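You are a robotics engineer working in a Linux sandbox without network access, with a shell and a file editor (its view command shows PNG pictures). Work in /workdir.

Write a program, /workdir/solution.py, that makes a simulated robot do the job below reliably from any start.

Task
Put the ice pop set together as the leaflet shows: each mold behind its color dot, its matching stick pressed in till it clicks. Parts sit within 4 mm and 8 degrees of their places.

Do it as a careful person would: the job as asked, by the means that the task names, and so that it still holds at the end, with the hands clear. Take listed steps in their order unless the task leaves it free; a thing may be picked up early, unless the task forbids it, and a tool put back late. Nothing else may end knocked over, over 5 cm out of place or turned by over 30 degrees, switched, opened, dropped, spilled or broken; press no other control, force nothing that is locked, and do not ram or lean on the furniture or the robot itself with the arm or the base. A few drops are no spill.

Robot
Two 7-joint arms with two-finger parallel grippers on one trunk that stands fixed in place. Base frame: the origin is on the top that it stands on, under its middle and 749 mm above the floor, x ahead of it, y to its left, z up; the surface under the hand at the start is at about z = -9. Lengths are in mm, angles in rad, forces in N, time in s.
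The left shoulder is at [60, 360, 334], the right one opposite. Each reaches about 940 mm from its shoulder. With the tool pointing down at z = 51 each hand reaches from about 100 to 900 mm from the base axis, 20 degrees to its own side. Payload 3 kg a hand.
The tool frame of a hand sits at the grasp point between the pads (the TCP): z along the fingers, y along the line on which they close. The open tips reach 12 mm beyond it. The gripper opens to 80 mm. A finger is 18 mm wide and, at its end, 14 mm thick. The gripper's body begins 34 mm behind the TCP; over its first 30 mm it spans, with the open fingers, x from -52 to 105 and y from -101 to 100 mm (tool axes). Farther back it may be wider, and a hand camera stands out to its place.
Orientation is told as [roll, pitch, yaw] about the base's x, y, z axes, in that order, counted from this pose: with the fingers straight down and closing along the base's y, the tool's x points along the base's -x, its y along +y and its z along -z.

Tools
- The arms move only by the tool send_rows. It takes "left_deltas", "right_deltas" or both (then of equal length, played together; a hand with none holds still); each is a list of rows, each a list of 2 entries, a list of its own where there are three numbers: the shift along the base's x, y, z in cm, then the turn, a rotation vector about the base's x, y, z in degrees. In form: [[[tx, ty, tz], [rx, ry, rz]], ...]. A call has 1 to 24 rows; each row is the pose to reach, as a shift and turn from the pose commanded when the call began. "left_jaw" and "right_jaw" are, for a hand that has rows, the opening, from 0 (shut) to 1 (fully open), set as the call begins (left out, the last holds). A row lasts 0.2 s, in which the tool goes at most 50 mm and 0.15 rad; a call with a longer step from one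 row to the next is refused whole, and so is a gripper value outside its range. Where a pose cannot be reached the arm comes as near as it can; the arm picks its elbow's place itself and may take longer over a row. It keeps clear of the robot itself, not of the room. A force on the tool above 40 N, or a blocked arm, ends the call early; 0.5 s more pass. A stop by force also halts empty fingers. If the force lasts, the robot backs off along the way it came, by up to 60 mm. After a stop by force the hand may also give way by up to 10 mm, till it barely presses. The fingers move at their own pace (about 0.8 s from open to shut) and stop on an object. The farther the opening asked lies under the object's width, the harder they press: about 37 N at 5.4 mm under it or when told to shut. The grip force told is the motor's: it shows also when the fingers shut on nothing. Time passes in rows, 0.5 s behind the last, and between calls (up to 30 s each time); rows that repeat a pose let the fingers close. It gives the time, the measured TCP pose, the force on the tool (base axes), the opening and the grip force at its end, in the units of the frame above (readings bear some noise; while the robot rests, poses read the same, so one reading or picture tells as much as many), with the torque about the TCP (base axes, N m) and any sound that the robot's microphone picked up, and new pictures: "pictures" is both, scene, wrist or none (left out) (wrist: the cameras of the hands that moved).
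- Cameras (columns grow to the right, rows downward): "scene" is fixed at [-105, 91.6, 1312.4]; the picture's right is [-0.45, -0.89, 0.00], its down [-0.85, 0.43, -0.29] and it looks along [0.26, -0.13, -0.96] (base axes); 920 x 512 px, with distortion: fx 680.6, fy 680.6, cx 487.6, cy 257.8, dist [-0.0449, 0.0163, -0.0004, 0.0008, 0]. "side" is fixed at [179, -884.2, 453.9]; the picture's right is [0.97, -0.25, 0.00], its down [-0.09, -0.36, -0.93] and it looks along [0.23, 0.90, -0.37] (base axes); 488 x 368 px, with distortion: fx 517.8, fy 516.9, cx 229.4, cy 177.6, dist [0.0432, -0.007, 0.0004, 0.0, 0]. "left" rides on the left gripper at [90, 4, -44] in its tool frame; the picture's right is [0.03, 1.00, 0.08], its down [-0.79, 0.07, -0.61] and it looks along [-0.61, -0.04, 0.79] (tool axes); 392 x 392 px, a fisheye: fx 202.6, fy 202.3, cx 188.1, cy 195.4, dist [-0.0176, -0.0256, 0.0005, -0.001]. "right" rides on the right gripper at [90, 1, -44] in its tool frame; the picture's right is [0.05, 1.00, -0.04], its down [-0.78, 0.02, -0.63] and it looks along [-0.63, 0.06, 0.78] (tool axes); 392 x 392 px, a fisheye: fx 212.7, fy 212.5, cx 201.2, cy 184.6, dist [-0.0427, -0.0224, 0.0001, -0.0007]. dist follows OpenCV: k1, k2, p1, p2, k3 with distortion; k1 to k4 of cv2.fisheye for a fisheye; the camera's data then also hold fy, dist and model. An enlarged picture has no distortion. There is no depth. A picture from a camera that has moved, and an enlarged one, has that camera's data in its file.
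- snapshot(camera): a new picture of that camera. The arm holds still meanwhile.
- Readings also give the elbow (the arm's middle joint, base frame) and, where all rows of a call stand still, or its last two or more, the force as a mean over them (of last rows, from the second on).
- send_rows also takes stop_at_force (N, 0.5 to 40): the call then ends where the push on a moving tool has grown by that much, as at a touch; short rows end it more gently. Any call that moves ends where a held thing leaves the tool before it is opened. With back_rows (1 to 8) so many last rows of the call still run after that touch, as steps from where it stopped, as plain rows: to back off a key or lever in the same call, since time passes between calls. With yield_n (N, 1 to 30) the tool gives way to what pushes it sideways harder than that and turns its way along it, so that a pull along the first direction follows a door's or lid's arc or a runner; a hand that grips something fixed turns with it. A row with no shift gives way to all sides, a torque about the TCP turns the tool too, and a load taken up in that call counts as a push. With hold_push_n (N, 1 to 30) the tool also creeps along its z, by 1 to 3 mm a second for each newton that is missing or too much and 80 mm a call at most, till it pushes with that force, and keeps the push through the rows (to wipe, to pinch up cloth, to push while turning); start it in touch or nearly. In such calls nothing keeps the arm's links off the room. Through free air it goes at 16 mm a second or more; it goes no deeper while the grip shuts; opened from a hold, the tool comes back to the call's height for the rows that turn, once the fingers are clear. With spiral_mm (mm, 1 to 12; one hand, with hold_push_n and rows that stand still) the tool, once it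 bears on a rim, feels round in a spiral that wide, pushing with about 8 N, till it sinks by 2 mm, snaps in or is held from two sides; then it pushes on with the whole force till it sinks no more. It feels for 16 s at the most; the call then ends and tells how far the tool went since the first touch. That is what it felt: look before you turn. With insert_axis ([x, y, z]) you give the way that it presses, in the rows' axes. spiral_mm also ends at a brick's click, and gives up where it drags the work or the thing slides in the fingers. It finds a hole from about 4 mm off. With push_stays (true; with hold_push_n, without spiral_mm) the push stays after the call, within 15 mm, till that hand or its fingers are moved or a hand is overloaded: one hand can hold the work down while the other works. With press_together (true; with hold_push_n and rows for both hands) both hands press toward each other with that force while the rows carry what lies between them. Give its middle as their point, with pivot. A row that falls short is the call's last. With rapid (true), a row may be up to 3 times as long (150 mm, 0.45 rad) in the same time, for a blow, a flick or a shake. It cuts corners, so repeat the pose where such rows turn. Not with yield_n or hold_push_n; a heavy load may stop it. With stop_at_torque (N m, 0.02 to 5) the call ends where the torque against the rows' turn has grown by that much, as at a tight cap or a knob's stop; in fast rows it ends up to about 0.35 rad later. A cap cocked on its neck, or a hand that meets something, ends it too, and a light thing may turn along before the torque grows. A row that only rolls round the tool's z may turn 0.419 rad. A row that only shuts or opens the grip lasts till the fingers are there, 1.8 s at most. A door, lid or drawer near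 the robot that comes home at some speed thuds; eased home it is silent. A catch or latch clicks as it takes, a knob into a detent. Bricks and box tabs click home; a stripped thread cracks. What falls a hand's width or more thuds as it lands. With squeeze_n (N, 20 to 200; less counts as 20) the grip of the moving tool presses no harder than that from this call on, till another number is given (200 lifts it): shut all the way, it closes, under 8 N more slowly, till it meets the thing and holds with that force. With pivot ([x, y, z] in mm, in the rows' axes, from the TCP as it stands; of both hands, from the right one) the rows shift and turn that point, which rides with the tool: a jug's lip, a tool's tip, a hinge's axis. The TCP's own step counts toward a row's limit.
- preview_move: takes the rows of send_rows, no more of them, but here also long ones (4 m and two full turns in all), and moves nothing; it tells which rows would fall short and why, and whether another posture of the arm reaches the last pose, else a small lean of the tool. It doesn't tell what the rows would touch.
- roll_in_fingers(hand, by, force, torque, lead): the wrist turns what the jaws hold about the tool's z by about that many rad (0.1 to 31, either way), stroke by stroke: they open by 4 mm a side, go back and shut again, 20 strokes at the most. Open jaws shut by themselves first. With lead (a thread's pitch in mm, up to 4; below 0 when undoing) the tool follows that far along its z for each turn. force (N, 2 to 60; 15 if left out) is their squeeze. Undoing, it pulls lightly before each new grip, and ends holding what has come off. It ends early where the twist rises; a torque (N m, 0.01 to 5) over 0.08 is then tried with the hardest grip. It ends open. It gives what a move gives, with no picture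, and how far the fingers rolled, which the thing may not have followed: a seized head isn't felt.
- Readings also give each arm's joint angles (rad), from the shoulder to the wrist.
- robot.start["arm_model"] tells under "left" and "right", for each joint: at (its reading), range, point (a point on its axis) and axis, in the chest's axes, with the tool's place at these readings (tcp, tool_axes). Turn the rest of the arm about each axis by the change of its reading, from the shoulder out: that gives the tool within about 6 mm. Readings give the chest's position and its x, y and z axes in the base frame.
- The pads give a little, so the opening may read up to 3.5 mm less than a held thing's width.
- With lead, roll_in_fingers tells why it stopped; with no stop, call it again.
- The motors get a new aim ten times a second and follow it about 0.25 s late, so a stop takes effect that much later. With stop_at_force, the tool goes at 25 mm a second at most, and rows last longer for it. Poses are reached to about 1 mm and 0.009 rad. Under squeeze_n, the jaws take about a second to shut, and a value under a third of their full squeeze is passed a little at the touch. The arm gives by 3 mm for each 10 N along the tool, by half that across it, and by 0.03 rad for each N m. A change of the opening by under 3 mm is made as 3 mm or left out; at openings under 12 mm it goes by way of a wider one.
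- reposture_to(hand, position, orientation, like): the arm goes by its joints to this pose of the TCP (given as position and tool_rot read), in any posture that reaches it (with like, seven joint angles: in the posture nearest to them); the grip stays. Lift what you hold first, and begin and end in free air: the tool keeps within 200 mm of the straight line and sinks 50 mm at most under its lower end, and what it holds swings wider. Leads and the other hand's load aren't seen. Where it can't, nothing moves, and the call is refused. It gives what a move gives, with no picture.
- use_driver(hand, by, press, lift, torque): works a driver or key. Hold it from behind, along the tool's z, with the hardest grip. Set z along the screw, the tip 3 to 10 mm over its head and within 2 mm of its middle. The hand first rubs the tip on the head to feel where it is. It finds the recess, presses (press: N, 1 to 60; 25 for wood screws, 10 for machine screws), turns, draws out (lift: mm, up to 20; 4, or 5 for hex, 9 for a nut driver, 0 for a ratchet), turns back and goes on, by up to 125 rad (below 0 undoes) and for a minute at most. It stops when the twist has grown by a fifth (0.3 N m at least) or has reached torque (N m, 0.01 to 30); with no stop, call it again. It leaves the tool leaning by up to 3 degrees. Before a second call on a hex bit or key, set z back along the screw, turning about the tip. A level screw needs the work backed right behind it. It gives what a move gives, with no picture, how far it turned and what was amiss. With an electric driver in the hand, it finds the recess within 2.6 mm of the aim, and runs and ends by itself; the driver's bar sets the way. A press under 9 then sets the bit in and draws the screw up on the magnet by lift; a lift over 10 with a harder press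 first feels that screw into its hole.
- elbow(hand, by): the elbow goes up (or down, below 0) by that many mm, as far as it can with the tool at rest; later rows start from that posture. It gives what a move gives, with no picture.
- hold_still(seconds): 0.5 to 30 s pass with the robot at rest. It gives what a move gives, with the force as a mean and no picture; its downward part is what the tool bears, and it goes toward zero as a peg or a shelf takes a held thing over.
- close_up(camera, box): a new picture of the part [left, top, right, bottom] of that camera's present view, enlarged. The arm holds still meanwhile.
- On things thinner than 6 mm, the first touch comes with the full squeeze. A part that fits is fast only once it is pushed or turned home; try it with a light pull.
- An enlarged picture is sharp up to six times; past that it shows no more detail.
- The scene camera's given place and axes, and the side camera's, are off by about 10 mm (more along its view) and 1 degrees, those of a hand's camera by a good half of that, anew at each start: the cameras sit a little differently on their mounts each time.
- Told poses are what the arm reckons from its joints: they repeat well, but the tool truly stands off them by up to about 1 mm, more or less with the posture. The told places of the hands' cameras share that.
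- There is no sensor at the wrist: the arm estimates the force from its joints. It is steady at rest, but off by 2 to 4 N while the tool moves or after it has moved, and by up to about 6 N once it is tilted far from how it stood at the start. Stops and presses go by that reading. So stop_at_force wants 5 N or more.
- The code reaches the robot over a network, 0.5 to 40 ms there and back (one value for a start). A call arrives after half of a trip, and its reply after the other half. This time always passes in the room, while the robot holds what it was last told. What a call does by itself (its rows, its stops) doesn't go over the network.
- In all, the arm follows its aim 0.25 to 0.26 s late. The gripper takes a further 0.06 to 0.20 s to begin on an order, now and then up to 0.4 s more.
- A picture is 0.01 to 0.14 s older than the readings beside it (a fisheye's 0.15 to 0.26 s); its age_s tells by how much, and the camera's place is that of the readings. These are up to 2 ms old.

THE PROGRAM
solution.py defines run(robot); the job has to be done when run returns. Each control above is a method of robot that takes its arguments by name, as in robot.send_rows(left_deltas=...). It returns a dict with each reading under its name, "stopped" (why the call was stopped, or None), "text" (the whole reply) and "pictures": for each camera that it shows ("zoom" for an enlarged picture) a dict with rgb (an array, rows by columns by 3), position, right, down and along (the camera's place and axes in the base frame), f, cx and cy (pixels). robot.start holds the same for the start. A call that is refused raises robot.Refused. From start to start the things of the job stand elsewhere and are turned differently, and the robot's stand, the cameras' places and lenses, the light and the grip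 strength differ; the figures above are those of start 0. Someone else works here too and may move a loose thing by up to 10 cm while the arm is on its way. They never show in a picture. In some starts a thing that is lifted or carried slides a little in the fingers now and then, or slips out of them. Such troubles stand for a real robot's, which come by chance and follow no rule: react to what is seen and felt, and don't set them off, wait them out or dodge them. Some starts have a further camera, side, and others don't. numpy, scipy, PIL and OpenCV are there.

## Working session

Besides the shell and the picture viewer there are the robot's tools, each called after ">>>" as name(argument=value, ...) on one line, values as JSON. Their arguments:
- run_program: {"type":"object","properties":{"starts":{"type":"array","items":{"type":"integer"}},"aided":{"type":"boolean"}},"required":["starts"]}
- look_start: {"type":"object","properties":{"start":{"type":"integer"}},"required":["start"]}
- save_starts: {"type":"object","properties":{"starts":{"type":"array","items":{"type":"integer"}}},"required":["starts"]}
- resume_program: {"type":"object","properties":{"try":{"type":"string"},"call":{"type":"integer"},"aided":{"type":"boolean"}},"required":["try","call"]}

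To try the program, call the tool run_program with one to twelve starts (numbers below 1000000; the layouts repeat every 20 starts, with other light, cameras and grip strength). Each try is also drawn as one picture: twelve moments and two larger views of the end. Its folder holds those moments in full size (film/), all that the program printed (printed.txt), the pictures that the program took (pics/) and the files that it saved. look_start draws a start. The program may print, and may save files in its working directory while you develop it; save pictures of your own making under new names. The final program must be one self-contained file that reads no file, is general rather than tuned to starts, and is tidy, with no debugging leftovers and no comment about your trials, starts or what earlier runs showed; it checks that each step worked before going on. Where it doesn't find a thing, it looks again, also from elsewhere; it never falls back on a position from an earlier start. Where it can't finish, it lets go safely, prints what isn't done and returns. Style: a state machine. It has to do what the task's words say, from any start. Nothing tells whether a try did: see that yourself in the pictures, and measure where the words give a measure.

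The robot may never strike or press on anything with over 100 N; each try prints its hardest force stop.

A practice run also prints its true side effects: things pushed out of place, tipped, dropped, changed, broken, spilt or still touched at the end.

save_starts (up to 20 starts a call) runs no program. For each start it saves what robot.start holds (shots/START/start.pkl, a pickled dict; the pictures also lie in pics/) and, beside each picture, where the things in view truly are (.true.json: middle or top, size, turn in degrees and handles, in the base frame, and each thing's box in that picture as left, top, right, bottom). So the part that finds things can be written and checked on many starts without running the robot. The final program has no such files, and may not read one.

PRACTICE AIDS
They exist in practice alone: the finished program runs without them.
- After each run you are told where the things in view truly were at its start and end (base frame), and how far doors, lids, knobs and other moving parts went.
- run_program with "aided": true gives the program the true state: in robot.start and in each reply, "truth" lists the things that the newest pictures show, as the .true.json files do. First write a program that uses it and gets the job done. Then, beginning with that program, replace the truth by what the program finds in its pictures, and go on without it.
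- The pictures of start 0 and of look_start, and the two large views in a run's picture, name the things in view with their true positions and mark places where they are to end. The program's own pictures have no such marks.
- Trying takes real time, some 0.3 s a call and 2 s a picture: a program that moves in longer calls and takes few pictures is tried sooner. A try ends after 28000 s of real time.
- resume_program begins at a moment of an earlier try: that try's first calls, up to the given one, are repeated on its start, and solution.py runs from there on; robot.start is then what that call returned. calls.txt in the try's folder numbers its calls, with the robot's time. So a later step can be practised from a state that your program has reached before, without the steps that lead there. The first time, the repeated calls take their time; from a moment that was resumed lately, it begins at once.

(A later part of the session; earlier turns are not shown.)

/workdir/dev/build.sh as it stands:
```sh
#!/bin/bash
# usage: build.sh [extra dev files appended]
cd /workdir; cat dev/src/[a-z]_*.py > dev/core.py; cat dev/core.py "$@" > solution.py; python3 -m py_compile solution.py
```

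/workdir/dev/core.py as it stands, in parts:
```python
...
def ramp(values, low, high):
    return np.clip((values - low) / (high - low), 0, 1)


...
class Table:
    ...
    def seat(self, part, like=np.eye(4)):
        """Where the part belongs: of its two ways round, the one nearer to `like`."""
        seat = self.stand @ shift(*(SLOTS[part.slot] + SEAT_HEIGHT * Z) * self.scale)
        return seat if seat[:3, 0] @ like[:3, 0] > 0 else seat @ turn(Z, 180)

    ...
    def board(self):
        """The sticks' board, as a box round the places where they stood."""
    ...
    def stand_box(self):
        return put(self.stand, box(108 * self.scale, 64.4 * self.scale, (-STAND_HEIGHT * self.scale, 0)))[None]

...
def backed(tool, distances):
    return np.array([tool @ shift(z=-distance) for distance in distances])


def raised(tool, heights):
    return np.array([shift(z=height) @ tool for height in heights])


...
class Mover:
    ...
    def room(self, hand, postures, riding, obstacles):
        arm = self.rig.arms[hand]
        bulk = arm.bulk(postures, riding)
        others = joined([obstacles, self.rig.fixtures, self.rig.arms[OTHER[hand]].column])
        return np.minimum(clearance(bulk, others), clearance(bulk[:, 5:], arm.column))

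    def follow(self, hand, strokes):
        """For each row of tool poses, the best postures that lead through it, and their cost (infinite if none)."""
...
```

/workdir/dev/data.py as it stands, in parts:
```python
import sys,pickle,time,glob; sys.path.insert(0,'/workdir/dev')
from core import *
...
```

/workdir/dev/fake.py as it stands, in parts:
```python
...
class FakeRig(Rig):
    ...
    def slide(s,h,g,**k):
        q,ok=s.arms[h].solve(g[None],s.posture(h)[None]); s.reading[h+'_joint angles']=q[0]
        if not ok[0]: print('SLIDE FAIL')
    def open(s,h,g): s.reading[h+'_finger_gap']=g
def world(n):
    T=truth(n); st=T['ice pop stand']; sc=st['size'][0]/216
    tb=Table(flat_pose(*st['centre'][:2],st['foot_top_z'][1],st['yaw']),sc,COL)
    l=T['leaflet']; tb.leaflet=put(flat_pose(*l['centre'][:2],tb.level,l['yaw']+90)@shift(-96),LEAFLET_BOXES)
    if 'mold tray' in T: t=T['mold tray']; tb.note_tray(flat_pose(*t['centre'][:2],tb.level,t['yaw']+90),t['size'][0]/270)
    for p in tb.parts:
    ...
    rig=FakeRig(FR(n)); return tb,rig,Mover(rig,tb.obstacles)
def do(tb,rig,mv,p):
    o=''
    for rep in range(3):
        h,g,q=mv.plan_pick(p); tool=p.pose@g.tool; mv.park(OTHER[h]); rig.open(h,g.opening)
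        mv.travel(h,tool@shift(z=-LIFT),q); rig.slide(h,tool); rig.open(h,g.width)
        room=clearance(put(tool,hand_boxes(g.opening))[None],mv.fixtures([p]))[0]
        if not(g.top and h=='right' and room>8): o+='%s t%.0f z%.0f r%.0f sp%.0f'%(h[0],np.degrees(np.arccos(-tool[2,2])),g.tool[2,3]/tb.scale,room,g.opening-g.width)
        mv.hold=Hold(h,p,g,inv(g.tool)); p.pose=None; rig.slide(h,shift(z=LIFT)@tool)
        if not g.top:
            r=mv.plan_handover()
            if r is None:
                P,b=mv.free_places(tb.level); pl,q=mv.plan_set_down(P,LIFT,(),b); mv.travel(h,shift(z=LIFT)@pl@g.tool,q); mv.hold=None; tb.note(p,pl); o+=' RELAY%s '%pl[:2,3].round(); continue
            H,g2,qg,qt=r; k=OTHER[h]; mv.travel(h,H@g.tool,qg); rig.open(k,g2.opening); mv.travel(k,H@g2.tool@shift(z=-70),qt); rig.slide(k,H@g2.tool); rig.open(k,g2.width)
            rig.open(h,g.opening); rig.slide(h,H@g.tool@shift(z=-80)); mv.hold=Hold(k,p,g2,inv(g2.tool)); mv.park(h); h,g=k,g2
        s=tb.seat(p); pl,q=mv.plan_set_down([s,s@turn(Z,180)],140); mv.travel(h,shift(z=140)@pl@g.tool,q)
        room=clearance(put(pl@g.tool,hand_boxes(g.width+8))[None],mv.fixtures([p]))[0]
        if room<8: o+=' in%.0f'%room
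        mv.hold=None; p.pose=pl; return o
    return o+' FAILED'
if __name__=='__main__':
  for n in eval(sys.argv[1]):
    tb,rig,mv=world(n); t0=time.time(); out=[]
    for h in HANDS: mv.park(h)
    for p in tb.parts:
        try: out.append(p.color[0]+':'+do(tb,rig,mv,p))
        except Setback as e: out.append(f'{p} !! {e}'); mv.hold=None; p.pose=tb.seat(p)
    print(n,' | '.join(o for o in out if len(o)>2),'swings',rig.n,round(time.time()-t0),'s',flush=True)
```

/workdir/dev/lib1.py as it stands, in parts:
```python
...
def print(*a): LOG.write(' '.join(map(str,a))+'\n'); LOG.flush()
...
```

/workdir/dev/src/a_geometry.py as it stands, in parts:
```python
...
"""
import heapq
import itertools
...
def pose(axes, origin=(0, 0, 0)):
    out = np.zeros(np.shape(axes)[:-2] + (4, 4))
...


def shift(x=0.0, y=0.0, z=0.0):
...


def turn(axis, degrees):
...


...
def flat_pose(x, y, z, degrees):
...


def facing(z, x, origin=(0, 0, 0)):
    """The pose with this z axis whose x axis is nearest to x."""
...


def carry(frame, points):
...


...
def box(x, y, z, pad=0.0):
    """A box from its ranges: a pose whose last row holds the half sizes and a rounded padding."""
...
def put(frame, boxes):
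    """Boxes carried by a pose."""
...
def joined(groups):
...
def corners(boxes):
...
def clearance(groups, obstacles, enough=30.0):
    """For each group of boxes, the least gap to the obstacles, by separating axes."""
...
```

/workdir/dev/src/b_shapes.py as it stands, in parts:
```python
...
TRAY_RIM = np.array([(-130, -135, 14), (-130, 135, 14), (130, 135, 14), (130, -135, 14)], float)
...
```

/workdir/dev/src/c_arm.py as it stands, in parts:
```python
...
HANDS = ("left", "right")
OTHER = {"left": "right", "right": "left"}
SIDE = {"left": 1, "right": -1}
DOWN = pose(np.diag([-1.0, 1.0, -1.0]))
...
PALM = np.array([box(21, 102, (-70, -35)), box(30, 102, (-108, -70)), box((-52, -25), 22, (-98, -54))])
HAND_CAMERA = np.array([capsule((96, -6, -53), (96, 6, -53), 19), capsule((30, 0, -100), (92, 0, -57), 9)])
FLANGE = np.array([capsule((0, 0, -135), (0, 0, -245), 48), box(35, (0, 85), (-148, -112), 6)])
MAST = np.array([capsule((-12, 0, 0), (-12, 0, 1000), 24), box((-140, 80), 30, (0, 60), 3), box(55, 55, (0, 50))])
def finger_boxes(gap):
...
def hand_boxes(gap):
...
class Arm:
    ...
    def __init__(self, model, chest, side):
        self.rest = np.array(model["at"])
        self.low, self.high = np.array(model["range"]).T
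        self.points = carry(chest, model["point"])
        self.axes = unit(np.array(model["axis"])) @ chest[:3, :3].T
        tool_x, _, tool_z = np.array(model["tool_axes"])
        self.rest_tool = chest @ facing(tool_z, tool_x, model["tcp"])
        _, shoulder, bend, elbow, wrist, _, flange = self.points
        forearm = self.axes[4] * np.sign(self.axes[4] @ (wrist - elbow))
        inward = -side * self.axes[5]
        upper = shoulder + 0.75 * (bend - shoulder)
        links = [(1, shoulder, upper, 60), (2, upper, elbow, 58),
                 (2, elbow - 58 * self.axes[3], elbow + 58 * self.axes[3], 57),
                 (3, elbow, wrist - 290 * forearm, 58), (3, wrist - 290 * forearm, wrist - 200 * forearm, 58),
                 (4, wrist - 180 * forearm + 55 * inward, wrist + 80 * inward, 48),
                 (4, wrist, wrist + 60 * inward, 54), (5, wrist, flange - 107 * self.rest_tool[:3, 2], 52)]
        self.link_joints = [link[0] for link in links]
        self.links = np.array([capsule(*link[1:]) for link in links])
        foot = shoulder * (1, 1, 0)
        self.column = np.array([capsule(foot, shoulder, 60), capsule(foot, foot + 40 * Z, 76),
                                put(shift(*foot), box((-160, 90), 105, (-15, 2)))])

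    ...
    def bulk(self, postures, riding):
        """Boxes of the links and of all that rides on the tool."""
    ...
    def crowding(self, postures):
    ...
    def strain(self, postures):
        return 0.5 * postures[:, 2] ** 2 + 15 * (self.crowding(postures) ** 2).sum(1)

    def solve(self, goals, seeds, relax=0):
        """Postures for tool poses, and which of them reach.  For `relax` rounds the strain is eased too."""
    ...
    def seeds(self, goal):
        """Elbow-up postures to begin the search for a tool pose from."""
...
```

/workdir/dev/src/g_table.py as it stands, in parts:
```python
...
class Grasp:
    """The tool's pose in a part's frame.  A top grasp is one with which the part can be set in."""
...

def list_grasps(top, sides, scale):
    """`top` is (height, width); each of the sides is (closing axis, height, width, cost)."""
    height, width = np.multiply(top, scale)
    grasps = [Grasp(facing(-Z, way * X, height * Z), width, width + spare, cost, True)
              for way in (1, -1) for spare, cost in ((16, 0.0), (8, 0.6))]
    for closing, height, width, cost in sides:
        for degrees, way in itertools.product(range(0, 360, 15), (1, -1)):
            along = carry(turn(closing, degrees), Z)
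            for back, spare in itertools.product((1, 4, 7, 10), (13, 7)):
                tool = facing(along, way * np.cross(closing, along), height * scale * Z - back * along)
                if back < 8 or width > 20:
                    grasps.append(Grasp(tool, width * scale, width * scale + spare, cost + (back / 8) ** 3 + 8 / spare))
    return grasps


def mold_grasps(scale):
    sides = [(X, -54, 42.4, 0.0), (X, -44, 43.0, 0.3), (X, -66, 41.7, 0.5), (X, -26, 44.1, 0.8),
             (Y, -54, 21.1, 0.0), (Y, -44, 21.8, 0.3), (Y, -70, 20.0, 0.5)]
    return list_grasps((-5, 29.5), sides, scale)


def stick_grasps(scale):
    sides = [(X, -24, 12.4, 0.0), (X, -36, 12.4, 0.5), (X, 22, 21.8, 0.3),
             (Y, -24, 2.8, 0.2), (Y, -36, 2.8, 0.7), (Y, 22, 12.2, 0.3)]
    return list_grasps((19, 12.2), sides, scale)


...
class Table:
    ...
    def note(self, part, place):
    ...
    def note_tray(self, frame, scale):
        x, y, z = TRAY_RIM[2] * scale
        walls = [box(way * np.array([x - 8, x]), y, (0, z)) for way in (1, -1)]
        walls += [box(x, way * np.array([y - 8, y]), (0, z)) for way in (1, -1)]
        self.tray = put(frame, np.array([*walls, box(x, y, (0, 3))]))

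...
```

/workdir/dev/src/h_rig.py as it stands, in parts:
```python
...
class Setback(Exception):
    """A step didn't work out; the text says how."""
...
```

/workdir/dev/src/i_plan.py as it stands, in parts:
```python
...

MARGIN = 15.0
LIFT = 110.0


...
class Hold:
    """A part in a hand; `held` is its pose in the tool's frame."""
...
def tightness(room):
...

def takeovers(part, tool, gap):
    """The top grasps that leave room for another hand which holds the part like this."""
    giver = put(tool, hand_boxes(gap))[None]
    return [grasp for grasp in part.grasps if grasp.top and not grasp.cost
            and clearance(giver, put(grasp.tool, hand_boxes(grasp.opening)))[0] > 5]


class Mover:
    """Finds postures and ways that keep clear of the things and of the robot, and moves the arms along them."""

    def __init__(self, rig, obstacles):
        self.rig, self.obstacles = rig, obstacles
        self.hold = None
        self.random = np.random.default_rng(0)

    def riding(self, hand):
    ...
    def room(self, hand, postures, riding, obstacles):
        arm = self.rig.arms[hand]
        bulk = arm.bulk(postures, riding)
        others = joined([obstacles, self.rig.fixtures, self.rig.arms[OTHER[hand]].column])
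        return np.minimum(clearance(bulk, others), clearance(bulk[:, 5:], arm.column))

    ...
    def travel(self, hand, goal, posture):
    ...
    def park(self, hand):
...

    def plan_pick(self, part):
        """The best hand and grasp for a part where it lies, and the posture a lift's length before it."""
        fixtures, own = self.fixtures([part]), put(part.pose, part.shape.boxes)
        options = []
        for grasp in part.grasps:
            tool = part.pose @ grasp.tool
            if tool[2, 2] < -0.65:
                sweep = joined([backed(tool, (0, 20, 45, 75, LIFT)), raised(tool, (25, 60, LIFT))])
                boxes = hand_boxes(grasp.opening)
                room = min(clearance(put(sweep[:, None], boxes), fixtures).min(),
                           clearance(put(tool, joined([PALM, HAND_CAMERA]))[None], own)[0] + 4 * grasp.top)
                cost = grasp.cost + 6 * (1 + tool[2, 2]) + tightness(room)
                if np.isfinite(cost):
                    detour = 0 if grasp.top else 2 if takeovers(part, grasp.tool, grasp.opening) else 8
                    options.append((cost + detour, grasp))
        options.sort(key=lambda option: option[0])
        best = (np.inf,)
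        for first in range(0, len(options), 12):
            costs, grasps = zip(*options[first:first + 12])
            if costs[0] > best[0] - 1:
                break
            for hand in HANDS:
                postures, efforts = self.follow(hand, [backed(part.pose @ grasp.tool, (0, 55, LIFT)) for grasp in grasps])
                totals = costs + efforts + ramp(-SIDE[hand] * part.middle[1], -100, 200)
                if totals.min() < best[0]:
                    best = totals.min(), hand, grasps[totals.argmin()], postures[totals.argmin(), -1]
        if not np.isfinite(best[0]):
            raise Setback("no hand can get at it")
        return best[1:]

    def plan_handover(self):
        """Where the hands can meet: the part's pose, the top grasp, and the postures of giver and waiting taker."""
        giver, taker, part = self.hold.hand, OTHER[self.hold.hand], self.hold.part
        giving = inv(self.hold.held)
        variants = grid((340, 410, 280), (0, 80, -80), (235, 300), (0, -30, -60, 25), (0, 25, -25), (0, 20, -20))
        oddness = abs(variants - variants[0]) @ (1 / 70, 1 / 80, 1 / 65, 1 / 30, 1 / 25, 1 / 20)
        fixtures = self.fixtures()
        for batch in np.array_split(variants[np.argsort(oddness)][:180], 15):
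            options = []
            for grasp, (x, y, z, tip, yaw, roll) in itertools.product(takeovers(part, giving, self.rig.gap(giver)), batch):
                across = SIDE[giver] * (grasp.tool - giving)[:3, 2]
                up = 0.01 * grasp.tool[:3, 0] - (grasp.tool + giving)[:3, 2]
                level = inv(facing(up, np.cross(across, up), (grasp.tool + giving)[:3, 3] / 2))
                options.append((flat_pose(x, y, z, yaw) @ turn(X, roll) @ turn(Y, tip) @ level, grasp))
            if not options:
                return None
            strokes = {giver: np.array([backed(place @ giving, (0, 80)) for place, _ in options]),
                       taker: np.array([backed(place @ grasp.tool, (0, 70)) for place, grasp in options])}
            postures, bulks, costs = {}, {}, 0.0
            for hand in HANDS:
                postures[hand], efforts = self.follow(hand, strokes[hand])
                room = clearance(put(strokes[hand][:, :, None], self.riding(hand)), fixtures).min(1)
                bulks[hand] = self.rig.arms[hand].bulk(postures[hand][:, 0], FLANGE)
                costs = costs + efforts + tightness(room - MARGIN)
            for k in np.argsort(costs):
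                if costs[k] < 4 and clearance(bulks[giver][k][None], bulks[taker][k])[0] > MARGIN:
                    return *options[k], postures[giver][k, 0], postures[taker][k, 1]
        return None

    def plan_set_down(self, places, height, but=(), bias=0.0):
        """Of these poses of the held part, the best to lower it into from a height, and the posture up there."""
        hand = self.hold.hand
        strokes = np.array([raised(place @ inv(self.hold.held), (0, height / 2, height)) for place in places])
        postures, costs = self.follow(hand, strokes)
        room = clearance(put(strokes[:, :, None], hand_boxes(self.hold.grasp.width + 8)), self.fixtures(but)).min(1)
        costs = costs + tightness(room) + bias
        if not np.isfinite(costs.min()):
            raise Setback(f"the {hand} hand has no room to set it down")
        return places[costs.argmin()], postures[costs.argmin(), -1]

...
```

```bash
cd /workdir && cat > dev/t5.py <<'E'
from fake import *
def named(tb,rig,but=()):
    d={str(p):put(p.pose,p.shape.boxes) for p in tb.parts if p.pose is not None and p not in but}
    d.update(stand=tb.stand_box(),board=tb.board(),leaflet=tb.leaflet,mast=MAST,colL=rig.arms['left'].column,colR=rig.arms['right'].column)
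    if len(tb.tray): d['tray']=tb.tray[:4]
    return d
def lim(tb,rig,tool,gap,but,th=4):
    o=[]
    for n,b in named(tb,rig,but).items():
        for m,hb in (('fing',finger_boxes(gap)),('palm',PALM),('cam',HAND_CAMERA),('fl',FLANGE)):
            c=clearance(put(tool,hb)[None],b)[0]
            if c<th: o.append(f'{m}/{n} {c:.0f}')
    return o
for n in range(20):
    tb,rig,mv=world(n)
    for p in tb.parts:
        if p.kind=='mold':
            al=-Y*np.sign(p.pose[2,1]); t=p.pose@facing(al,-Z,-54*tb.scale*Z-4*al); l=lim(tb,rig,t,42.4*tb.scale+7,[p],2)
            if l: print(n,p,l)
        else:
            r=[(lim(tb,rig,p.pose@g.tool,28,[p]),mv.follow('right',[backed(p.pose@g.tool,(0,55,110))])[1].round(1)[0]) for g in p.grasps if g.top and not g.cost]
            if all(a or b>3 for a,b in r): print(n,p,'pick',r)
        s=tb.seat(p); g=p.grasps[0]
        r=[(lim(tb,rig,pl@g.tool,g.width+8,[p]),[float(mv.follow(h,[raised(pl@g.tool,(0,70,140))])[1].round(1)[0]) for h in HANDS]) for pl in (s,s@turn(Z,180))]
        if all(a or b[1]>3 for a,b in r): print(n,p,'set',s[:2,3],r)
        p.pose=s
E
python3 dev/t5.py
```

```text
0 orange mold ['cam/stand 0', 'fing/tray -7']
0 red mold ['fing/blue mold -2']
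0 green mold ['fing/tray -4']
1 yellow mold ['fing/tray -6']
1 red mold ['cam/colL -19']
1 purple mold ['cam/colL 1']
1 blue mold ['fing/tray -1']
1 green mold ['cam/leaflet 0']
1 yellow stick pick [([], np.float64(inf)), ([], np.float64(inf))]
1 orange stick pick [([], np.float64(inf)), ([], np.float64(inf))]
1 red stick pick [([], np.float64(inf)), ([], np.float64(inf))]
1 purple stick pick [([], np.float64(inf)), ([], np.float64(inf))]
1 green stick pick [([], np.float64(inf)), ([], np.float64(inf))]
2 yellow mold ['fing/blue mold 1']
2 orange mold ['fing/red mold 1']
2 yellow stick pick [([], np.float64(inf)), ([], np.float64(inf))]
2 orange stick pick [([], np.float64(inf)), ([], np.float64(inf))]
2 red stick pick [([], np.float64(inf)), ([], np.float64(inf))]
2 blue stick pick [([], np.float64(inf)), ([], np.float64(inf))]
2 green stick pick [([], np.float64(inf)), ([], np.float64(inf))]
3 yellow mold ['fing/green mold -4']
3 green mold set [ 202.92 -138.99] [([], [0.3, inf]), ([], [0.3, inf])]
3 yellow stick pick [([], np.float64(inf)), ([], np.float64(inf))]
3 orange stick pick [([], np.float64(inf)), ([], np.float64(inf))]
3 red stick pick [([], np.float64(inf)), ([], np.float64(inf))]
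3 purple stick pick [([], np.float64(inf)), ([], np.float64(inf))]
3 blue stick pick [(['palm/colR -12'], np.float64(inf)), (['palm/colR -12', 'fl/colR -1'], np.float64(inf))]
3 green stick pick [([], np.float64(inf)), ([], np.float64(inf))]
3 green stick set [ 202.92 -138.99] [([], [0.3, inf]), ([], [0.3, inf])]
4 orange mold ['cam/leaflet -2']
4 red mold ['fing/green mold 1']
4 orange stick pick [([], np.float64(inf)), ([], np.float64(inf))]
4 blue stick pick [([], np.float64(inf)), ([], np.float64(inf))]
5 orange mold ['fing/tray -2']
5 blue mold ['fing/tray -7']
5 green mold ['fing/tray -4']
6 yellow mold ['fing/tray 0']
6 yellow stick pick [([], np.float64(inf)), ([], np.float64(inf))]
7 orange mold ['palm/yellow mold -2']
7 purple mold ['cam/colL -41']
7 blue mold ['fing/tray -5']
7 blue stick pick [([], np.float64(inf)), ([], np.float64(inf))]
7 green stick pick [([], np.float64(inf)), ([], np.float64(inf))]
8 yellow mold ['fing/blue mold 1', 'cam/leaflet 1']
8 orange mold ['fing/blue mold -1']
8 green mold ['fing/tray -5']
8 yellow stick pick [([], np.float64(inf)), ([], np.float64(inf))]
8 red stick pick [([], np.float64(inf)), ([], np.float64(inf))]
8 purple stick pick [([], np.float64(inf)), ([], np.float64(inf))]
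8 green stick pick [([], np.float64(inf)), ([], np.float64(inf))]
9 yellow mold ['cam/leaflet -10', 'fing/tray -6']
9 purple mold ['cam/colL -18']
9 blue mold ['fing/green mold 0']
9 green mold ['fing/tray -6']
9 yellow stick pick [([], np.float64(inf)), ([], np.float64(inf))]
9 orange stick pick [(['palm/colR -12'], np.float64(inf)), (['palm/colR -12', 'fl/colR -1'], np.float64(inf))]
9 red stick pick [([], np.float64(inf)), ([], np.float64(inf))]
9 purple stick pick [([], np.float64(inf)), ([], np.float64(inf))]
9 blue stick pick [([], np.float64(inf)), ([], np.float64(inf))]
9 green stick pick [(['palm/colR -15', 'fl/colR -4'], np.float64(inf)), (['palm/colR -15'], np.float64(inf))]
10 yellow mold ['fing/green mold -0']
10 yellow stick pick [([], np.float64(inf)), ([], np.float64(inf))]
10 red stick pick [([], np.float64(inf)), ([], np.float64(inf))]
10 purple stick pick [([], np.float64(inf)), ([], np.float64(inf))]
10 blue stick pick [([], np.float64(inf)), ([], np.float64(inf))]
11 green mold ['fing/tray -4']
11 red stick pick [([], np.float64(inf)), ([], np.float64(inf))]
12 yellow mold ['fing/orange mold -0']
12 blue mold ['palm/red mold -3']
12 purple stick pick [([], np.float64(inf)), ([], np.float64(inf))]
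12 green stick pick [([], np.float64(inf)), ([], np.float64(inf))]
13 red mold set [ 238.51 -167.38] [([], [0.3, inf]), ([], [0.4, inf])]
13 green mold ['fing/tray -1']
13 green mold set [ 276.92 -222.24] [([], [0.3, inf]), ([], [0.3, inf])]
13 red stick set [ 238.51 -167.38] [([], [0.3, inf]), ([], [0.4, inf])]
13 green stick set [ 276.92 -222.24] [([], [0.3, inf]), ([], [0.3, inf])]
14 purple mold ['cam/colL -16']
14 green mold ['cam/leaflet -6', 'fing/tray -6']
15 yellow mold ['cam/leaflet -3', 'fing/tray -8']
15 yellow stick pick [([], np.float64(inf)), ([], np.float64(inf))]
15 orange stick pick [([], np.float64(inf)), ([], np.float64(inf))]
15 blue stick pick [([], np.float64(inf)), ([], np.float64(inf))]
16 orange mold ['fing/blue mold -1']
16 orange stick pick [([], np.float64(inf)), ([], np.float64(inf))]
16 red stick pick [([], np.float64(inf)), ([], np.float64(inf))]
16 purple stick pick [(['palm/colR 0'], np.float64(inf)), (['palm/colR 0'], np.float64(inf))]
16 blue stick pick [([], np.float64(inf)), ([], np.float64(inf))]
16 green stick pick [([], np.float64(inf)), ([], np.float64(inf))]
17 purple mold ['cam/colL -13']
17 blue mold ['fing/green mold -2']
18 orange mold ['fing/tray -5']
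18 blue mold ['fing/tray -5']
18 yellow stick pick [([], np.float64(inf)), ([], np.float64(inf))]
18 green stick pick [([], np.float64(inf)), ([], np.float64(inf))]
19 yellow mold ['fing/tray -2']
19 purple mold ['cam/colL -4']
19 blue mold ['fing/green mold -6']
19 green mold ['palm/yellow mold -4', 'palm/stand 2']
19 red stick pick [([], np.float64(inf)), ([], np.float64(inf))]
19 blue stick pick [([], np.float64(inf)), ([], np.float64(inf))]
19 green stick pick [([], np.float64(inf)), ([], np.float64(inf))]
```

```bash
cd /workdir && cat > dev/t6.py <<'E'
from fake import *
tb,rig,mv=world(3); arm=rig.arms['right']; rng=np.random.default_rng(0)
print(arm.points,arm.axes)
floor=np.array([box(1500,1500,(-100,0))])
for z in (90,220):
  for r in (170,200,230,260,290,320):
    g=shift(60+r,-360,z)@DOWN
    S=rng.uniform(arm.low,arm.high,(600,7)); S[:,3]=2.6
    q,ok=arm.solve(np.array([g]*len(S)),S,60); q=q[ok]; room=mv.room('right',q,hand_boxes(30),floor); c=arm.strain(q)
    S=arm.seeds(g); q2,ok2=arm.solve(np.array([g]*len(S)),S,30)
    print(z,r,len(q),'own seeds',ok2.sum(),arm.strain(q2[ok2]).min() if ok2.any() else '')
    seen=[]
    for k in np.argsort(c):
        if all(abs(q[k]-s).max()>.8 for s in seen) and len(seen)<3: seen.append(q[k]); print('    ',q[k],round(c[k],1),round(room[k]))
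E
python3 dev/t6.py
```

```text
[[  60.27 -359.99  333.8 ]
 [  60.27 -359.99  333.8 ]
 [ -72.63 -365.01  620.5 ]
 [   2.07 -361.3   655.2 ]
 [ 384.07 -343.12  565.5 ]
 [ 384.07 -343.12  565.5 ]
 [ 471.97 -339.11  458.5 ]] [[ 0.    0.    1.  ]
 [-0.04  1.    0.  ]
 [-0.42 -0.02  0.91]
 [-0.05  1.   -0.  ]
 [ 0.9   0.04 -0.43]
 [-0.05  1.   -0.  ]
 [ 0.   -0.   -1.  ]]
90 170 60 own seeds 0 
     [ 1.61 -0.12 -1.4   2.93  2.67 -0.26 -2.48] 1.7 -5
     [-1.53  0.11  1.73  2.93  2.69 -0.26 -2.51] 2.3 -5
90 200 199 own seeds 0 
     [-1.08  0.14  1.25  2.83  2.68 -0.29 -2.53] 1.1 25
     [ 1.87 -0.23 -1.61  2.89  2.36 -0.33 -2.13] 1.7 25
     [-1.8  -0.37  1.5   2.96 -2.08 -0.42  1.8 ] 2.2 25
90 230 157 own seeds 1 1.8955613218228502
     [-0.83  0.18  0.98  2.74  2.66 -0.33 -2.53] 0.7 30
     [ 0.62  0.15 -0.73  2.72 -2.81 -0.32 -3.56] 1.9 30
     [ 1.99 -0.33 -1.74  2.82  2.22 -0.41 -2.03] 1.9 30
90 260 147 own seeds 1 1.8127877186383392
     [-0.67  0.23  0.8   2.64  2.67 -0.37 -2.57] 0.6 30
     [ 0.49  0.21 -0.59  2.63 -2.81 -0.36 -3.54] 1.8 30
     [ 1.11  0.46 -1.35  2.75 -2.09 -0.52  1.94] 2.3 30
90 290 409 own seeds 9 1.8626351753093433
     [-0.57  0.29  0.7   2.54  2.67 -0.42 -2.6 ] 0.7 30
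     [ 2.01  1.43 -1.44  2.92  1.66  1.41 -0.92] 1.6 -45
     [-2.01  1.43  1.44  2.93 -1.66  1.41  0.92] 1.6 30
90 320 407 own seeds 8 0.814929660575184
     [ 0.   -0.05 -0.    2.97 -0.    0.22  0.  ] 0.8 30
     [-0.5   0.34  0.61  2.44  2.69 -0.46 -2.64] 0.9 30
     [ 1.9   1.44 -1.45  2.83  1.65  1.41 -0.93] 1.2 -32
220 170 0 own seeds 0 
220 200 0 own seeds 0 
220 230 0 own seeds 0 
220 260 330 own seeds 8 1.551282930927204
     [ 0.96 -1.46 -1.11  2.98 -1.1   1.53  0.82] 1.6 30
     [-0.96 -1.46  1.11  2.98  1.1   1.53 -0.82] 1.6 -30
     [ 2.18  1.46 -2.03  2.98  1.1   1.53 -0.82] 3.0 -31
220 290 304 own seeds 8 1.0706019952563404
     [ 1.08 -1.43 -1.17  2.9  -1.15  1.53  0.86] 1.1 30
     [-1.08 -1.43  1.17  2.9   1.15  1.53 -0.86] 1.1 -46
     [ 2.03  1.5  -1.95  2.89  1.18  1.6  -0.88] 2.3 -43
220 320 284 own seeds 8 0.5226659515475796
     [ 0.   -0.55 -0.    2.92 -0.    0.77  0.  ] 0.5 30
     [-0.7  -0.72  0.8   2.89  0.64  0.92 -0.47] 0.7 30
     [ 0.71 -0.73 -0.81  2.88 -0.65  0.92  0.48] 0.7 30
```

```bash
cd /workdir && cat > dev/t6.py <<'E'
from fake import *
exec(open('dev/t5.py').read().split('for n in range')[0])
for n,k in ((3,6),(3,10),(9,3),(9,7),(16,9)):
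    tb,rig,mv=world(n); arm=rig.arms['left']; p=tb.parts[k]; s=tb.seat(p); g=p.grasps[0]
    for pl in (s,s@turn(Z,180)):
        t=pl@g.tool; S=arm.seeds(t); q,ok=arm.solve(np.array([t]*len(S)),S,30); print(n,p,t[:3,3],ok.sum())
        if ok.any():
            q=q[ok][np.argmin(arm.strain(q[ok]))][None]
            for h in (0,70,140):
                q,ok=arm.solve((shift(z=h)@t)[None],q); b=arm.bulk(q,joined([]))[0]
                print('  ',h,ok,q[0],[(m,i,round(c)) for m,o in named(tb,rig).items() for i,c in enumerate(clearance(b[:,None],o)) if c<10 and not(m=='colL' and i<5)])
E
python3 dev/t6.py
```

```text
3 yellow stick [339.08 -69.01 106.13] 7
   0 [ True] [ 0.96  0.29  0.03  2.36 -0.02  0.49 -2.1 ] []
   70 [ True] [ 0.96  0.13  0.04  2.35 -0.01  0.66 -2.11] []
   140 [ True] [ 0.95  0.    0.04  2.3  -0.    0.84 -2.11] []
3 yellow stick [339.08 -69.01 106.13] 6
   0 [ True] [ 1.    0.29 -0.01  2.36  0.    0.49  1.03] []
   70 [ True] [ 1.    0.13 -0.01  2.35  0.    0.66  1.03] []
   140 [ True] [ 1.    0.   -0.01  2.3  -0.    0.84  1.03] []
3 blue stick [ 272.14 -136.57  106.13] 7
   0 [ True] [ 1.14  0.35  0.03  2.26 -0.02  0.53 -1.93] []
   70 [ True] [ 1.13  0.2   0.04  2.25 -0.01  0.69 -1.93] []
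   140 [ True] [ 1.13  0.08  0.04  2.2  -0.    0.86 -1.94] []
3 blue stick [ 272.14 -136.57  106.13] 6
   0 [ True] [ 1.17  0.35  0.    2.26 -0.    0.53  1.2 ] []
   70 [ True] [ 1.17  0.2   0.    2.25 -0.    0.69  1.2 ] []
   140 [ True] [ 1.17  0.08  0.    2.2  -0.    0.86  1.2 ] []
9 purple mold [140.9  -33.11  81.  ] 8
   0 [ True] [ 1.4   0.15 -0.03  2.71  0.02  0.28 -1.38] [('mast', 5, -6), ('mast', 6, 7)]
   70 [ True] [ 1.41 -0.08 -0.05  2.72 -0.01  0.5  -1.37] [('mast', 5, -5), ('mast', 6, 9)]
   140 [ True] [ 1.41 -0.27 -0.05  2.68 -0.02  0.73 -1.36] [('mast', 5, -4), ('mast', 6, 10)]
9 purple mold [140.9  -33.11  81.  ] 7
   0 [ True] [ 1.35  0.15  0.02  2.71 -0.01  0.28  1.78] [('mast', 5, -5), ('mast', 6, 9)]
   70 [ True] [ 1.34 -0.08  0.03  2.72  0.    0.5   1.77] [('mast', 5, -5), ('mast', 6, 8)]
   140 [ True] [ 1.34 -0.27  0.03  2.68  0.01  0.73  1.76] [('mast', 5, -6), ('mast', 6, 8)]
9 orange stick [228.5  -65.46 105.  ] 8
   0 [ True] [ 1.23  0.18 -0.04  2.54  0.02  0.42 -1.56] []
   70 [ True] [ 1.24 -0.   -0.04  2.53 -0.    0.61 -1.55] []
   140 [ True] [ 1.24 -0.15 -0.04  2.48 -0.01  0.8  -1.54] []
9 orange stick [228.5  -65.46 105.  ] 6
   0 [ True] [ 1.17  0.18  0.02  2.54 -0.01  0.42  1.6 ] []
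   70 [ True] [ 1.17  0.    0.03  2.53 -0.    0.61  1.6 ] []
   140 [ True] [ 1.17 -0.15  0.03  2.48  0.01  0.8   1.59] []
16 purple stick [183.34 -28.53 104.59] 8
   0 [ True] [ 1.3   0.08 -0.04  2.7   0.01  0.36 -1.59] []
   70 [ True] [ 1.31 -0.13 -0.05  2.69 -0.01  0.58 -1.57] []
   140 [ True] [ 1.31 -0.3  -0.04  2.64 -0.02  0.8  -1.57] []
16 purple stick [183.34 -28.53 104.59] 6
   0 [ True] [ 1.24  0.08  0.02  2.7  -0.    0.36  1.56] []
   70 [ True] [ 1.24 -0.13  0.02  2.69  0.01  0.58  1.56] []
   140 [ True] [ 1.24 -0.29  0.02  2.64  0.01  0.8   1.55] []
```

```bash
cd /workdir && cat > dev/sub.py <<'E'
def sub(f,a,b):
    f='/workdir/dev/src/'+f if '/' not in f else f
    s=open(f).read(); assert s.count(a)==1,(f,s.count(a),a); open(f,'w').write(s.replace(a,b))
def between(f,a,b,new):
    f='/workdir/dev/src/'+f if '/' not in f else f
    s=open(f).read(); i=s.index(a); j=s.index(b,i+1) if b else len(s); open(f,'w').write(s[:i]+new+s[j:])
E
python3 - <<'E'
import sys; sys.path.insert(0,'/workdir/dev')
from sub import *
sub('c_arm.py','''        links = [(1, shoulder, upper, 60),''','''        links = [(0, shoulder - 65 * self.axes[1], shoulder + 65 * self.axes[1], 58),
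                 (1, shoulder, upper, 60),''')
sub('c_arm.py','''        return 0.5 * postures[:, 2] ** 2 + 15 * (self.crowding(postures) ** 2).sum(1)''','''        leaning_back, stretched = ramp(postures[:, 1], -1.0, -1.5), ramp(postures[:, 3], 1.0, 0.6)
        return 0.5 * postures[:, 2] ** 2 + 15 * (self.crowding(postures) ** 2).sum(1) + 2 * (leaning_back + stretched)''')
sub('i_plan.py','bulk[:, 5:]','bulk[:, 6:]')
between('g_table.py','def list_grasps','    for closing, height, width, cost in sides','''def list_grasps(tops, sides, scale):
    """Grasps from the top and from all round the sides, at sites given as (closing axis, height, width, cost)."""
    grasps = []
    for (closing, height, width, cost), way, spare in itertools.product(tops, (1, -1), (16, 8)):
        tool = facing(-Z, way * np.cross(closing, Z), height * scale * Z)
        grasps.append(Grasp(tool, width * scale, width * scale + spare, cost + 8 / spare, True))
''')
sub('g_table.py','(1, 4, 7, 10)','(1, 4, 7, 10, 12)')
sub('g_table.py','cost + (back / 8) ** 3 + 8 / spare','cost + (back / 9) ** 4 + 8 / spare')
sub('g_table.py','list_grasps((-5, 29.5), sides','list_grasps([(Y, -5, 29.5, 0.0)], sides')
sub('g_table.py','list_grasps((19, 12.2), sides','list_grasps([(Y, 19, 12.2, 0.0), (X, 19, 21.8, 2.0)], sides')
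sub('g_table.py','''        x, y, z = TRAY_RIM[2] * scale
''','''        x, y, z = TRAY_RIM[2] * scale - Z
''')
sub('g_table.py','box(x, y, (0, 3))','box(x, y, (0, 2))')
between('i_plan.py','def takeovers','class Mover','''def takeovers(part, tool, gap):
    """Of the two best top grasps, those that leave room for another hand which holds the part like this."""
    giver = put(tool, hand_boxes(gap))[None]
    return [grasp for grasp in part.grasps[:2] if clearance(giver, put(grasp.tool, hand_boxes(grasp.opening)))[0] > 5]


''')
between('i_plan.py','    def plan_pick','    def plan_handover','''    def lowering(self, hand, tools, gap, height, but=()):
        """For lowering the tool from a height into each of these poses: the posture up there, and the cost."""
        strokes = np.array([raised(tool, (height, height / 2, 0)) for tool in tools])
        postures, costs = self.follow(hand, strokes)
        room = clearance(put(strokes[:, :, None], hand_boxes(gap)), self.fixtures(but)).min(1)
        return postures[:, 0], costs + tightness(room)

    def plan_pick(self, part, place, seat):
        """The best way to pick a part up for its seat: cost, hand, grasp and the posture a lift's length before."""
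        fixtures, own = self.fixtures([part]), put(place, part.shape.boxes)

        @functools.cache
        def setting_in(hand, grasp):
            tools = [seat @ turn(Z, way) @ grasp.tool for way in (0, 180)]
            return min(self.lowering(hand, tools, grasp.width + 8, HOVER, [part])[1].min(), DETOUR)

        options = []
        for grasp in part.grasps:
            tool = place @ grasp.tool
            if tool[2, 2] > -0.65 or clearance(put(tool, joined([PALM, HAND_CAMERA]))[None], own)[0] < 4:
                continue
            sweep = joined([backed(tool, (0, 20, 45, 75, LIFT)), raised(tool, (25, 60, LIFT))])
            room = clearance(put(sweep[:, None], hand_boxes(grasp.opening)), fixtures).min()
            cost = grasp.cost + 6 * (1 + tool[2, 2]) + tightness(room)
            if np.isfinite(cost):
                passes_on = not grasp.top and takeovers(part, grasp.tool, grasp.opening)
                for hand in HANDS:
                    then = (setting_in(hand, grasp) if grasp.top
                            else 3 + setting_in(OTHER[hand], part.grasps[0]) if passes_on else 3 + DETOUR)
                    options.append((cost + then + 2 * ramp(-SIDE[hand] * tool[1, 3], -100, 150), hand, grasp))
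        options.sort(key=lambda option: option[0])
        best = np.inf, None, None, None
        while options and options[0][0] < best[0] - 0.5:
            hand = options[0][1]
            batch = [option for option in options if option[1] == hand][:12]
            options = [option for option in options if option not in batch]
            postures, costs = self.follow(hand, [backed(place @ grasp.tool, (LIFT, 55, 0)) for _, _, grasp in batch])
            costs += [cost for cost, _, _ in batch]
            if costs.min() < best[0]:
                best = costs.min(), hand, batch[costs.argmin()][2], postures[costs.argmin(), 0]
        return best

''')
between('i_plan.py','    def plan_set_down',None,'''    def plan_set_down(self, places, height):
        """Those poses that the held part can be lowered into from a height, best first, with the postures up there."""
        tools = np.array(places) @ inv(self.hold.held)
        postures, costs = self.lowering(self.hold.hand, tools, self.hold.grasp.width + 8, height)
        return [(places[k], postures[k]) for k in np.argsort(costs) if np.isfinite(costs[k])]

    def free_places(self, level):
        """Poses on open parts of the table in which the held part can lie with room for a hand."""
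        shape, giving = self.hold.part.shape, inv(self.hold.held)
        rests = [rest @ turn(Z, way) for rest in shape.rests[self.hold.part.kind == "stick":] for way in (0, 180)]
        rest = min(rests, key=lambda rest: (rest @ giving)[2, 2])
        rest = shift(*-carry(rest, shape.middle) * (1, 1, 0)) @ rest
        fixtures = self.fixtures()
        tall = fixtures[[corners([one])[:, 2].max() > level + 6 for one in fixtures]]
        draws = self.random.uniform((180, -440, level, 0), (580, 440, level, 360), (1500, 4))
        places = np.array([flat_pose(*draw) for draw in draws]) @ rest
        hand = put(giving, hand_boxes(self.hold.grasp.width + 14))
        room = clearance(put(places[:, None], joined([hand, shape.boxes])), tall, enough=MARGIN)
        return places[np.argsort(-room, kind="stable")[:30]]


''')
sub('i_plan.py','''MARGIN = 15.0
LIFT = 110.0
''','''MARGIN, LIFT, HOVER = 15.0, 110.0, 140.0
DETOUR = 10.0  # the cost of laying a part down on the way, to grasp it anew
''')
sub('a_geometry.py','import heapq','import functools\nimport heapq')
E
dev/build.sh; python3 - <<'E'
import sys; sys.path.insert(0,'/workdir/dev')
from sub import *
between('/workdir/dev/fake.py','def do(',"if __name__",'''def do(tb,rig,mv,p):
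    o=''; s=tb.seat(p); seats=[s,s@turn(Z,180)]
    for rep in range(3):
        c,h,g,q=mv.plan_pick(p,p.pose,s)
        if h is None: raise Setback('no grasp')
        tool=p.pose@g.tool; mv.park(OTHER[h]); rig.open(h,g.opening)
        mv.travel(h,tool@shift(z=-LIFT),q); [rig.slide(h,tool@shift(z=-d)) for d in (55,0)]; rig.open(h,g.width)
        room=clearance(put(tool,hand_boxes(g.opening))[None],mv.fixtures([p]))[0]
        o+=h[0].upper()
        if c>(3.5 if g.top else 7.5): o+='(c%.1f t%.0f z%.0f r%.0f w%.0f)'%(c,np.degrees(np.arccos(-tool[2,2])),g.tool[2,3]/tb.scale,room,g.width)
        mv.hold=Hold(h,p,g,inv(g.tool)); p.pose=None; [rig.slide(h,shift(z=d)@tool) for d in (55,LIFT)]
        r=None if g.top or c>DETOUR+3 else mv.plan_handover()
        if r is None and not g.top:
            for pl,q in mv.plan_set_down(mv.free_places(tb.level),LIFT):
                if mv.plan_pick(p,pl,s)[0]<DETOUR: break
            mv.travel(h,shift(z=LIFT)@pl@g.tool,q); mv.hold=None; tb.note(p,pl); o+=' RELAY%s '%pl[:2,3].round(); continue
        if r:
            H,g2,qg,qt=r; k=OTHER[h]; mv.travel(h,H@g.tool,qg); rig.open(k,g2.opening); mv.travel(k,H@g2.tool@shift(z=-70),qt); rig.slide(k,H@g2.tool); rig.open(k,g2.width)
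            rig.open(h,g.opening); rig.slide(h,H@g.tool@shift(z=-80)); mv.hold=Hold(k,p,g2,inv(g2.tool)); mv.park(h); h,g=k,g2
        r=mv.plan_set_down(seats,HOVER)
        if not r: raise Setback(o+' no set in')
        pl,q=r[0]; mv.travel(h,shift(z=HOVER)@pl@g.tool,q)
        room=clearance(put(pl@g.tool,hand_boxes(g.width+8))[None],mv.fixtures([p]))[0]
        if room<6: o+=' in%.0f'%room
        mv.hold=None; p.pose=pl; return o
    return o+' FAILED'
''')
E
python3 dev/fake.py "range(0,20,2)" > /tmp/a.txt & python3 dev/fake.py "range(1,20,2)"; wait; cat /tmp/a.txt
```

```text
1 y:L(c12.6 t4 z-44 r3 w42) | o:R(c8.0 t4 z-54 r4 w41) | r:R(c17.1 t4 z-54 r8 w41) RELAY[ 514. -368.] R | p:R(c14.5 t11 z-64 r6 w41) RELAY[ 568. -367.] R | b:L(c11.4 t4 z-44 r1 w42) | g:L | y:L(c4.2 t0 z19 r13 w12) | o:L(c4.1 t0 z19 r13 w12) | r:L(c4.5 t0 z19 r5 w12) | p:L(c4.4 t0 z19 r13 w12) | b:R | g:L(c4.2 t0 z19 r13 w12) swings 89 25 s
0 y:L | o:L(c9.1 t4 z-44 r1 w42) | r:R(c8.9 t19 z-27 r4 w43) | p:R(c8.2 t4 z-54 r5 w42) | b:R | g:L(c11.3 t19 z-29 r2 w43) | y:R | o:R | r:R | p:R | b:R | g:R swings 68 18 s
2 y:L | o:L | r:L | p:L(c7.7 t11 z-64 r5 w40) | b:L | g:L | y:L(c4.5 t0 z19 r12 w12) | o:L(c4.2 t0 z19 r12 w12) | r:L(c4.2 t0 z19 r12 w12) | p:L(c4.2 t0 z19 r12 w12) | b:L(c4.9 t0 z19 r12 w12) | g:L(c4.2 t0 z19 r12 w12) swings 72 18 s
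4 y:L | o:L | r:R(c9.2 t4 z-44 r2 w44) | p:R(c9.5 t11 z-65 r4 w43) | b:L | g:L | y:R(c3.9 t0 z19 r12 w12) | o:L(c4.2 t0 z19 r12 w12) | r:L(c4.2 t0 z19 r12 w12) | p:R | b:L(c4.1 t0 z19 r14 w12) | g:R swings 75 20 s
6 y:L | o:R(c7.8 t4 z-54 r5 w43) | r:R | p:R(c8.1 t4 z-54 r6 w43) | b:L | g:L | y:L(c4.2 t0 z19 r12 w12) | o:L(c4.1 t0 z19 r12 w12) | r:R | p:R | b:R | g:R(c3.9 t0 z19 r13 w12) swings 73 20 s
8 y:L | o:L(c7.6 t4 z-54 r2 w44) | r:L | p:R(c9.1 t4 z-54 r3 w44) | b:L | g:R(c10.5 t4 z-44 r2 w44) | y:L(c4.1 t0 z19 r12 w13) | o:R | r:L(c4.3 t0 z19 r12 w13) | p:L(c4.1 t0 z19 r13 w13) | b:L(c4.0 t0 z19 r14 w13) | g:L(c4.0 t0 z19 r14 w13) swings 74 19 s
10 y:L | o:L | r:L(c7.8 t11 z-65 r3 w44) | p:L | b:L | g:L | y:L(c4.2 t0 z19 r11 w13) | o:R | r:L(c4.4 t0 z19 r8 w13) | p:L(c3.9 t0 z19 r15 w13) | b:L(c4.1 t0 z19 r11 w13) | g:L(c4.0 t0 z19 r15 w13) swings 73 20 s
12 y:L(c7.9 t4 z-44 r3 w45) | o:L | r:R(c7.8 t4 z-54 r3 w44) | p:R | b:L | g:L | y:R | o:R | r:R | p:L(c4.1 t0 z19 r15 w13) | b:R(c4.0 t0 z19 r15 w13) | g:L(c4.2 t0 z19 r15 w13) swings 76 20 s
SLIDE FAIL
SLIDE FAIL
14 y:L | o:L | r:R(c7.7 t4 z-54 r5 w40) | p:L(c17.8 t26 z-24 r4 w42) RELAY[527. 425.] L | b:R(c8.7 t4 z-54 r4 w40) | g:L(c10.1 t4 z-44 r1 w41) | y:R | o:R | r:R | p:R(c4.0 t0 z19 r13 w12) | b:R | g:L(c4.3 t0 z19 r13 w12) swings 65 25 s
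16 y:L(c8.0 t4 z-44 r6 w42) | o:L | r:R(c7.7 t4 z-54 r4 w41) | p:L(c7.6 t19 z-55 r4 w41) | b:L | g:L | y:L(c4.2 t0 z19 r13 w12) | o:L(c4.1 t0 z19 r13 w12) | r:L(c4.1 t0 z19 r13 w12) | p:L(c6.3 t0 z19 r13 w21) | b:L(c4.2 t0 z19 r13 w12) | g:L(c4.3 t0 z19 r8 w12) swings 72 18 s
SLIDE FAIL
SLIDE FAIL
18 y:L | o:L(c8.1 t4 z-44 r2 w42) | r:L(c7.5 t11 z-64 r7 w41) | p:R(c9.0 t4 z-54 r3 w41) | b:L(c9.9 t4 z-44 r2 w42) | g:L(c8.6 t4 z-54 r3 w41) | y:L(c4.2 t0 z19 r13 w12) | o:R | r:R | p:R(c3.8 t0 z19 r13 w12) | b:R | g:L(c4.2 t0 z19 r13 w12) swings 69 19 sTraceback (most recent call last):
  File "/workdir/dev/fake.py", line 59, in <module>
    try: out.append(p.color[0]+':'+do(tb,rig,mv,p))
                                   ~~^^^^^^^^^^^^^
  File "/workdir/dev/fake.py", line 43, in do
    mv.travel(h,shift(z=LIFT)@pl@g.tool,q); mv.hold=None; tb.note(p,pl); o+=' RELAY%s '%pl[:2,3].round(); continue
                              ^^
UnboundLocalError: cannot access local variable 'pl' where it is not associated with a value
```

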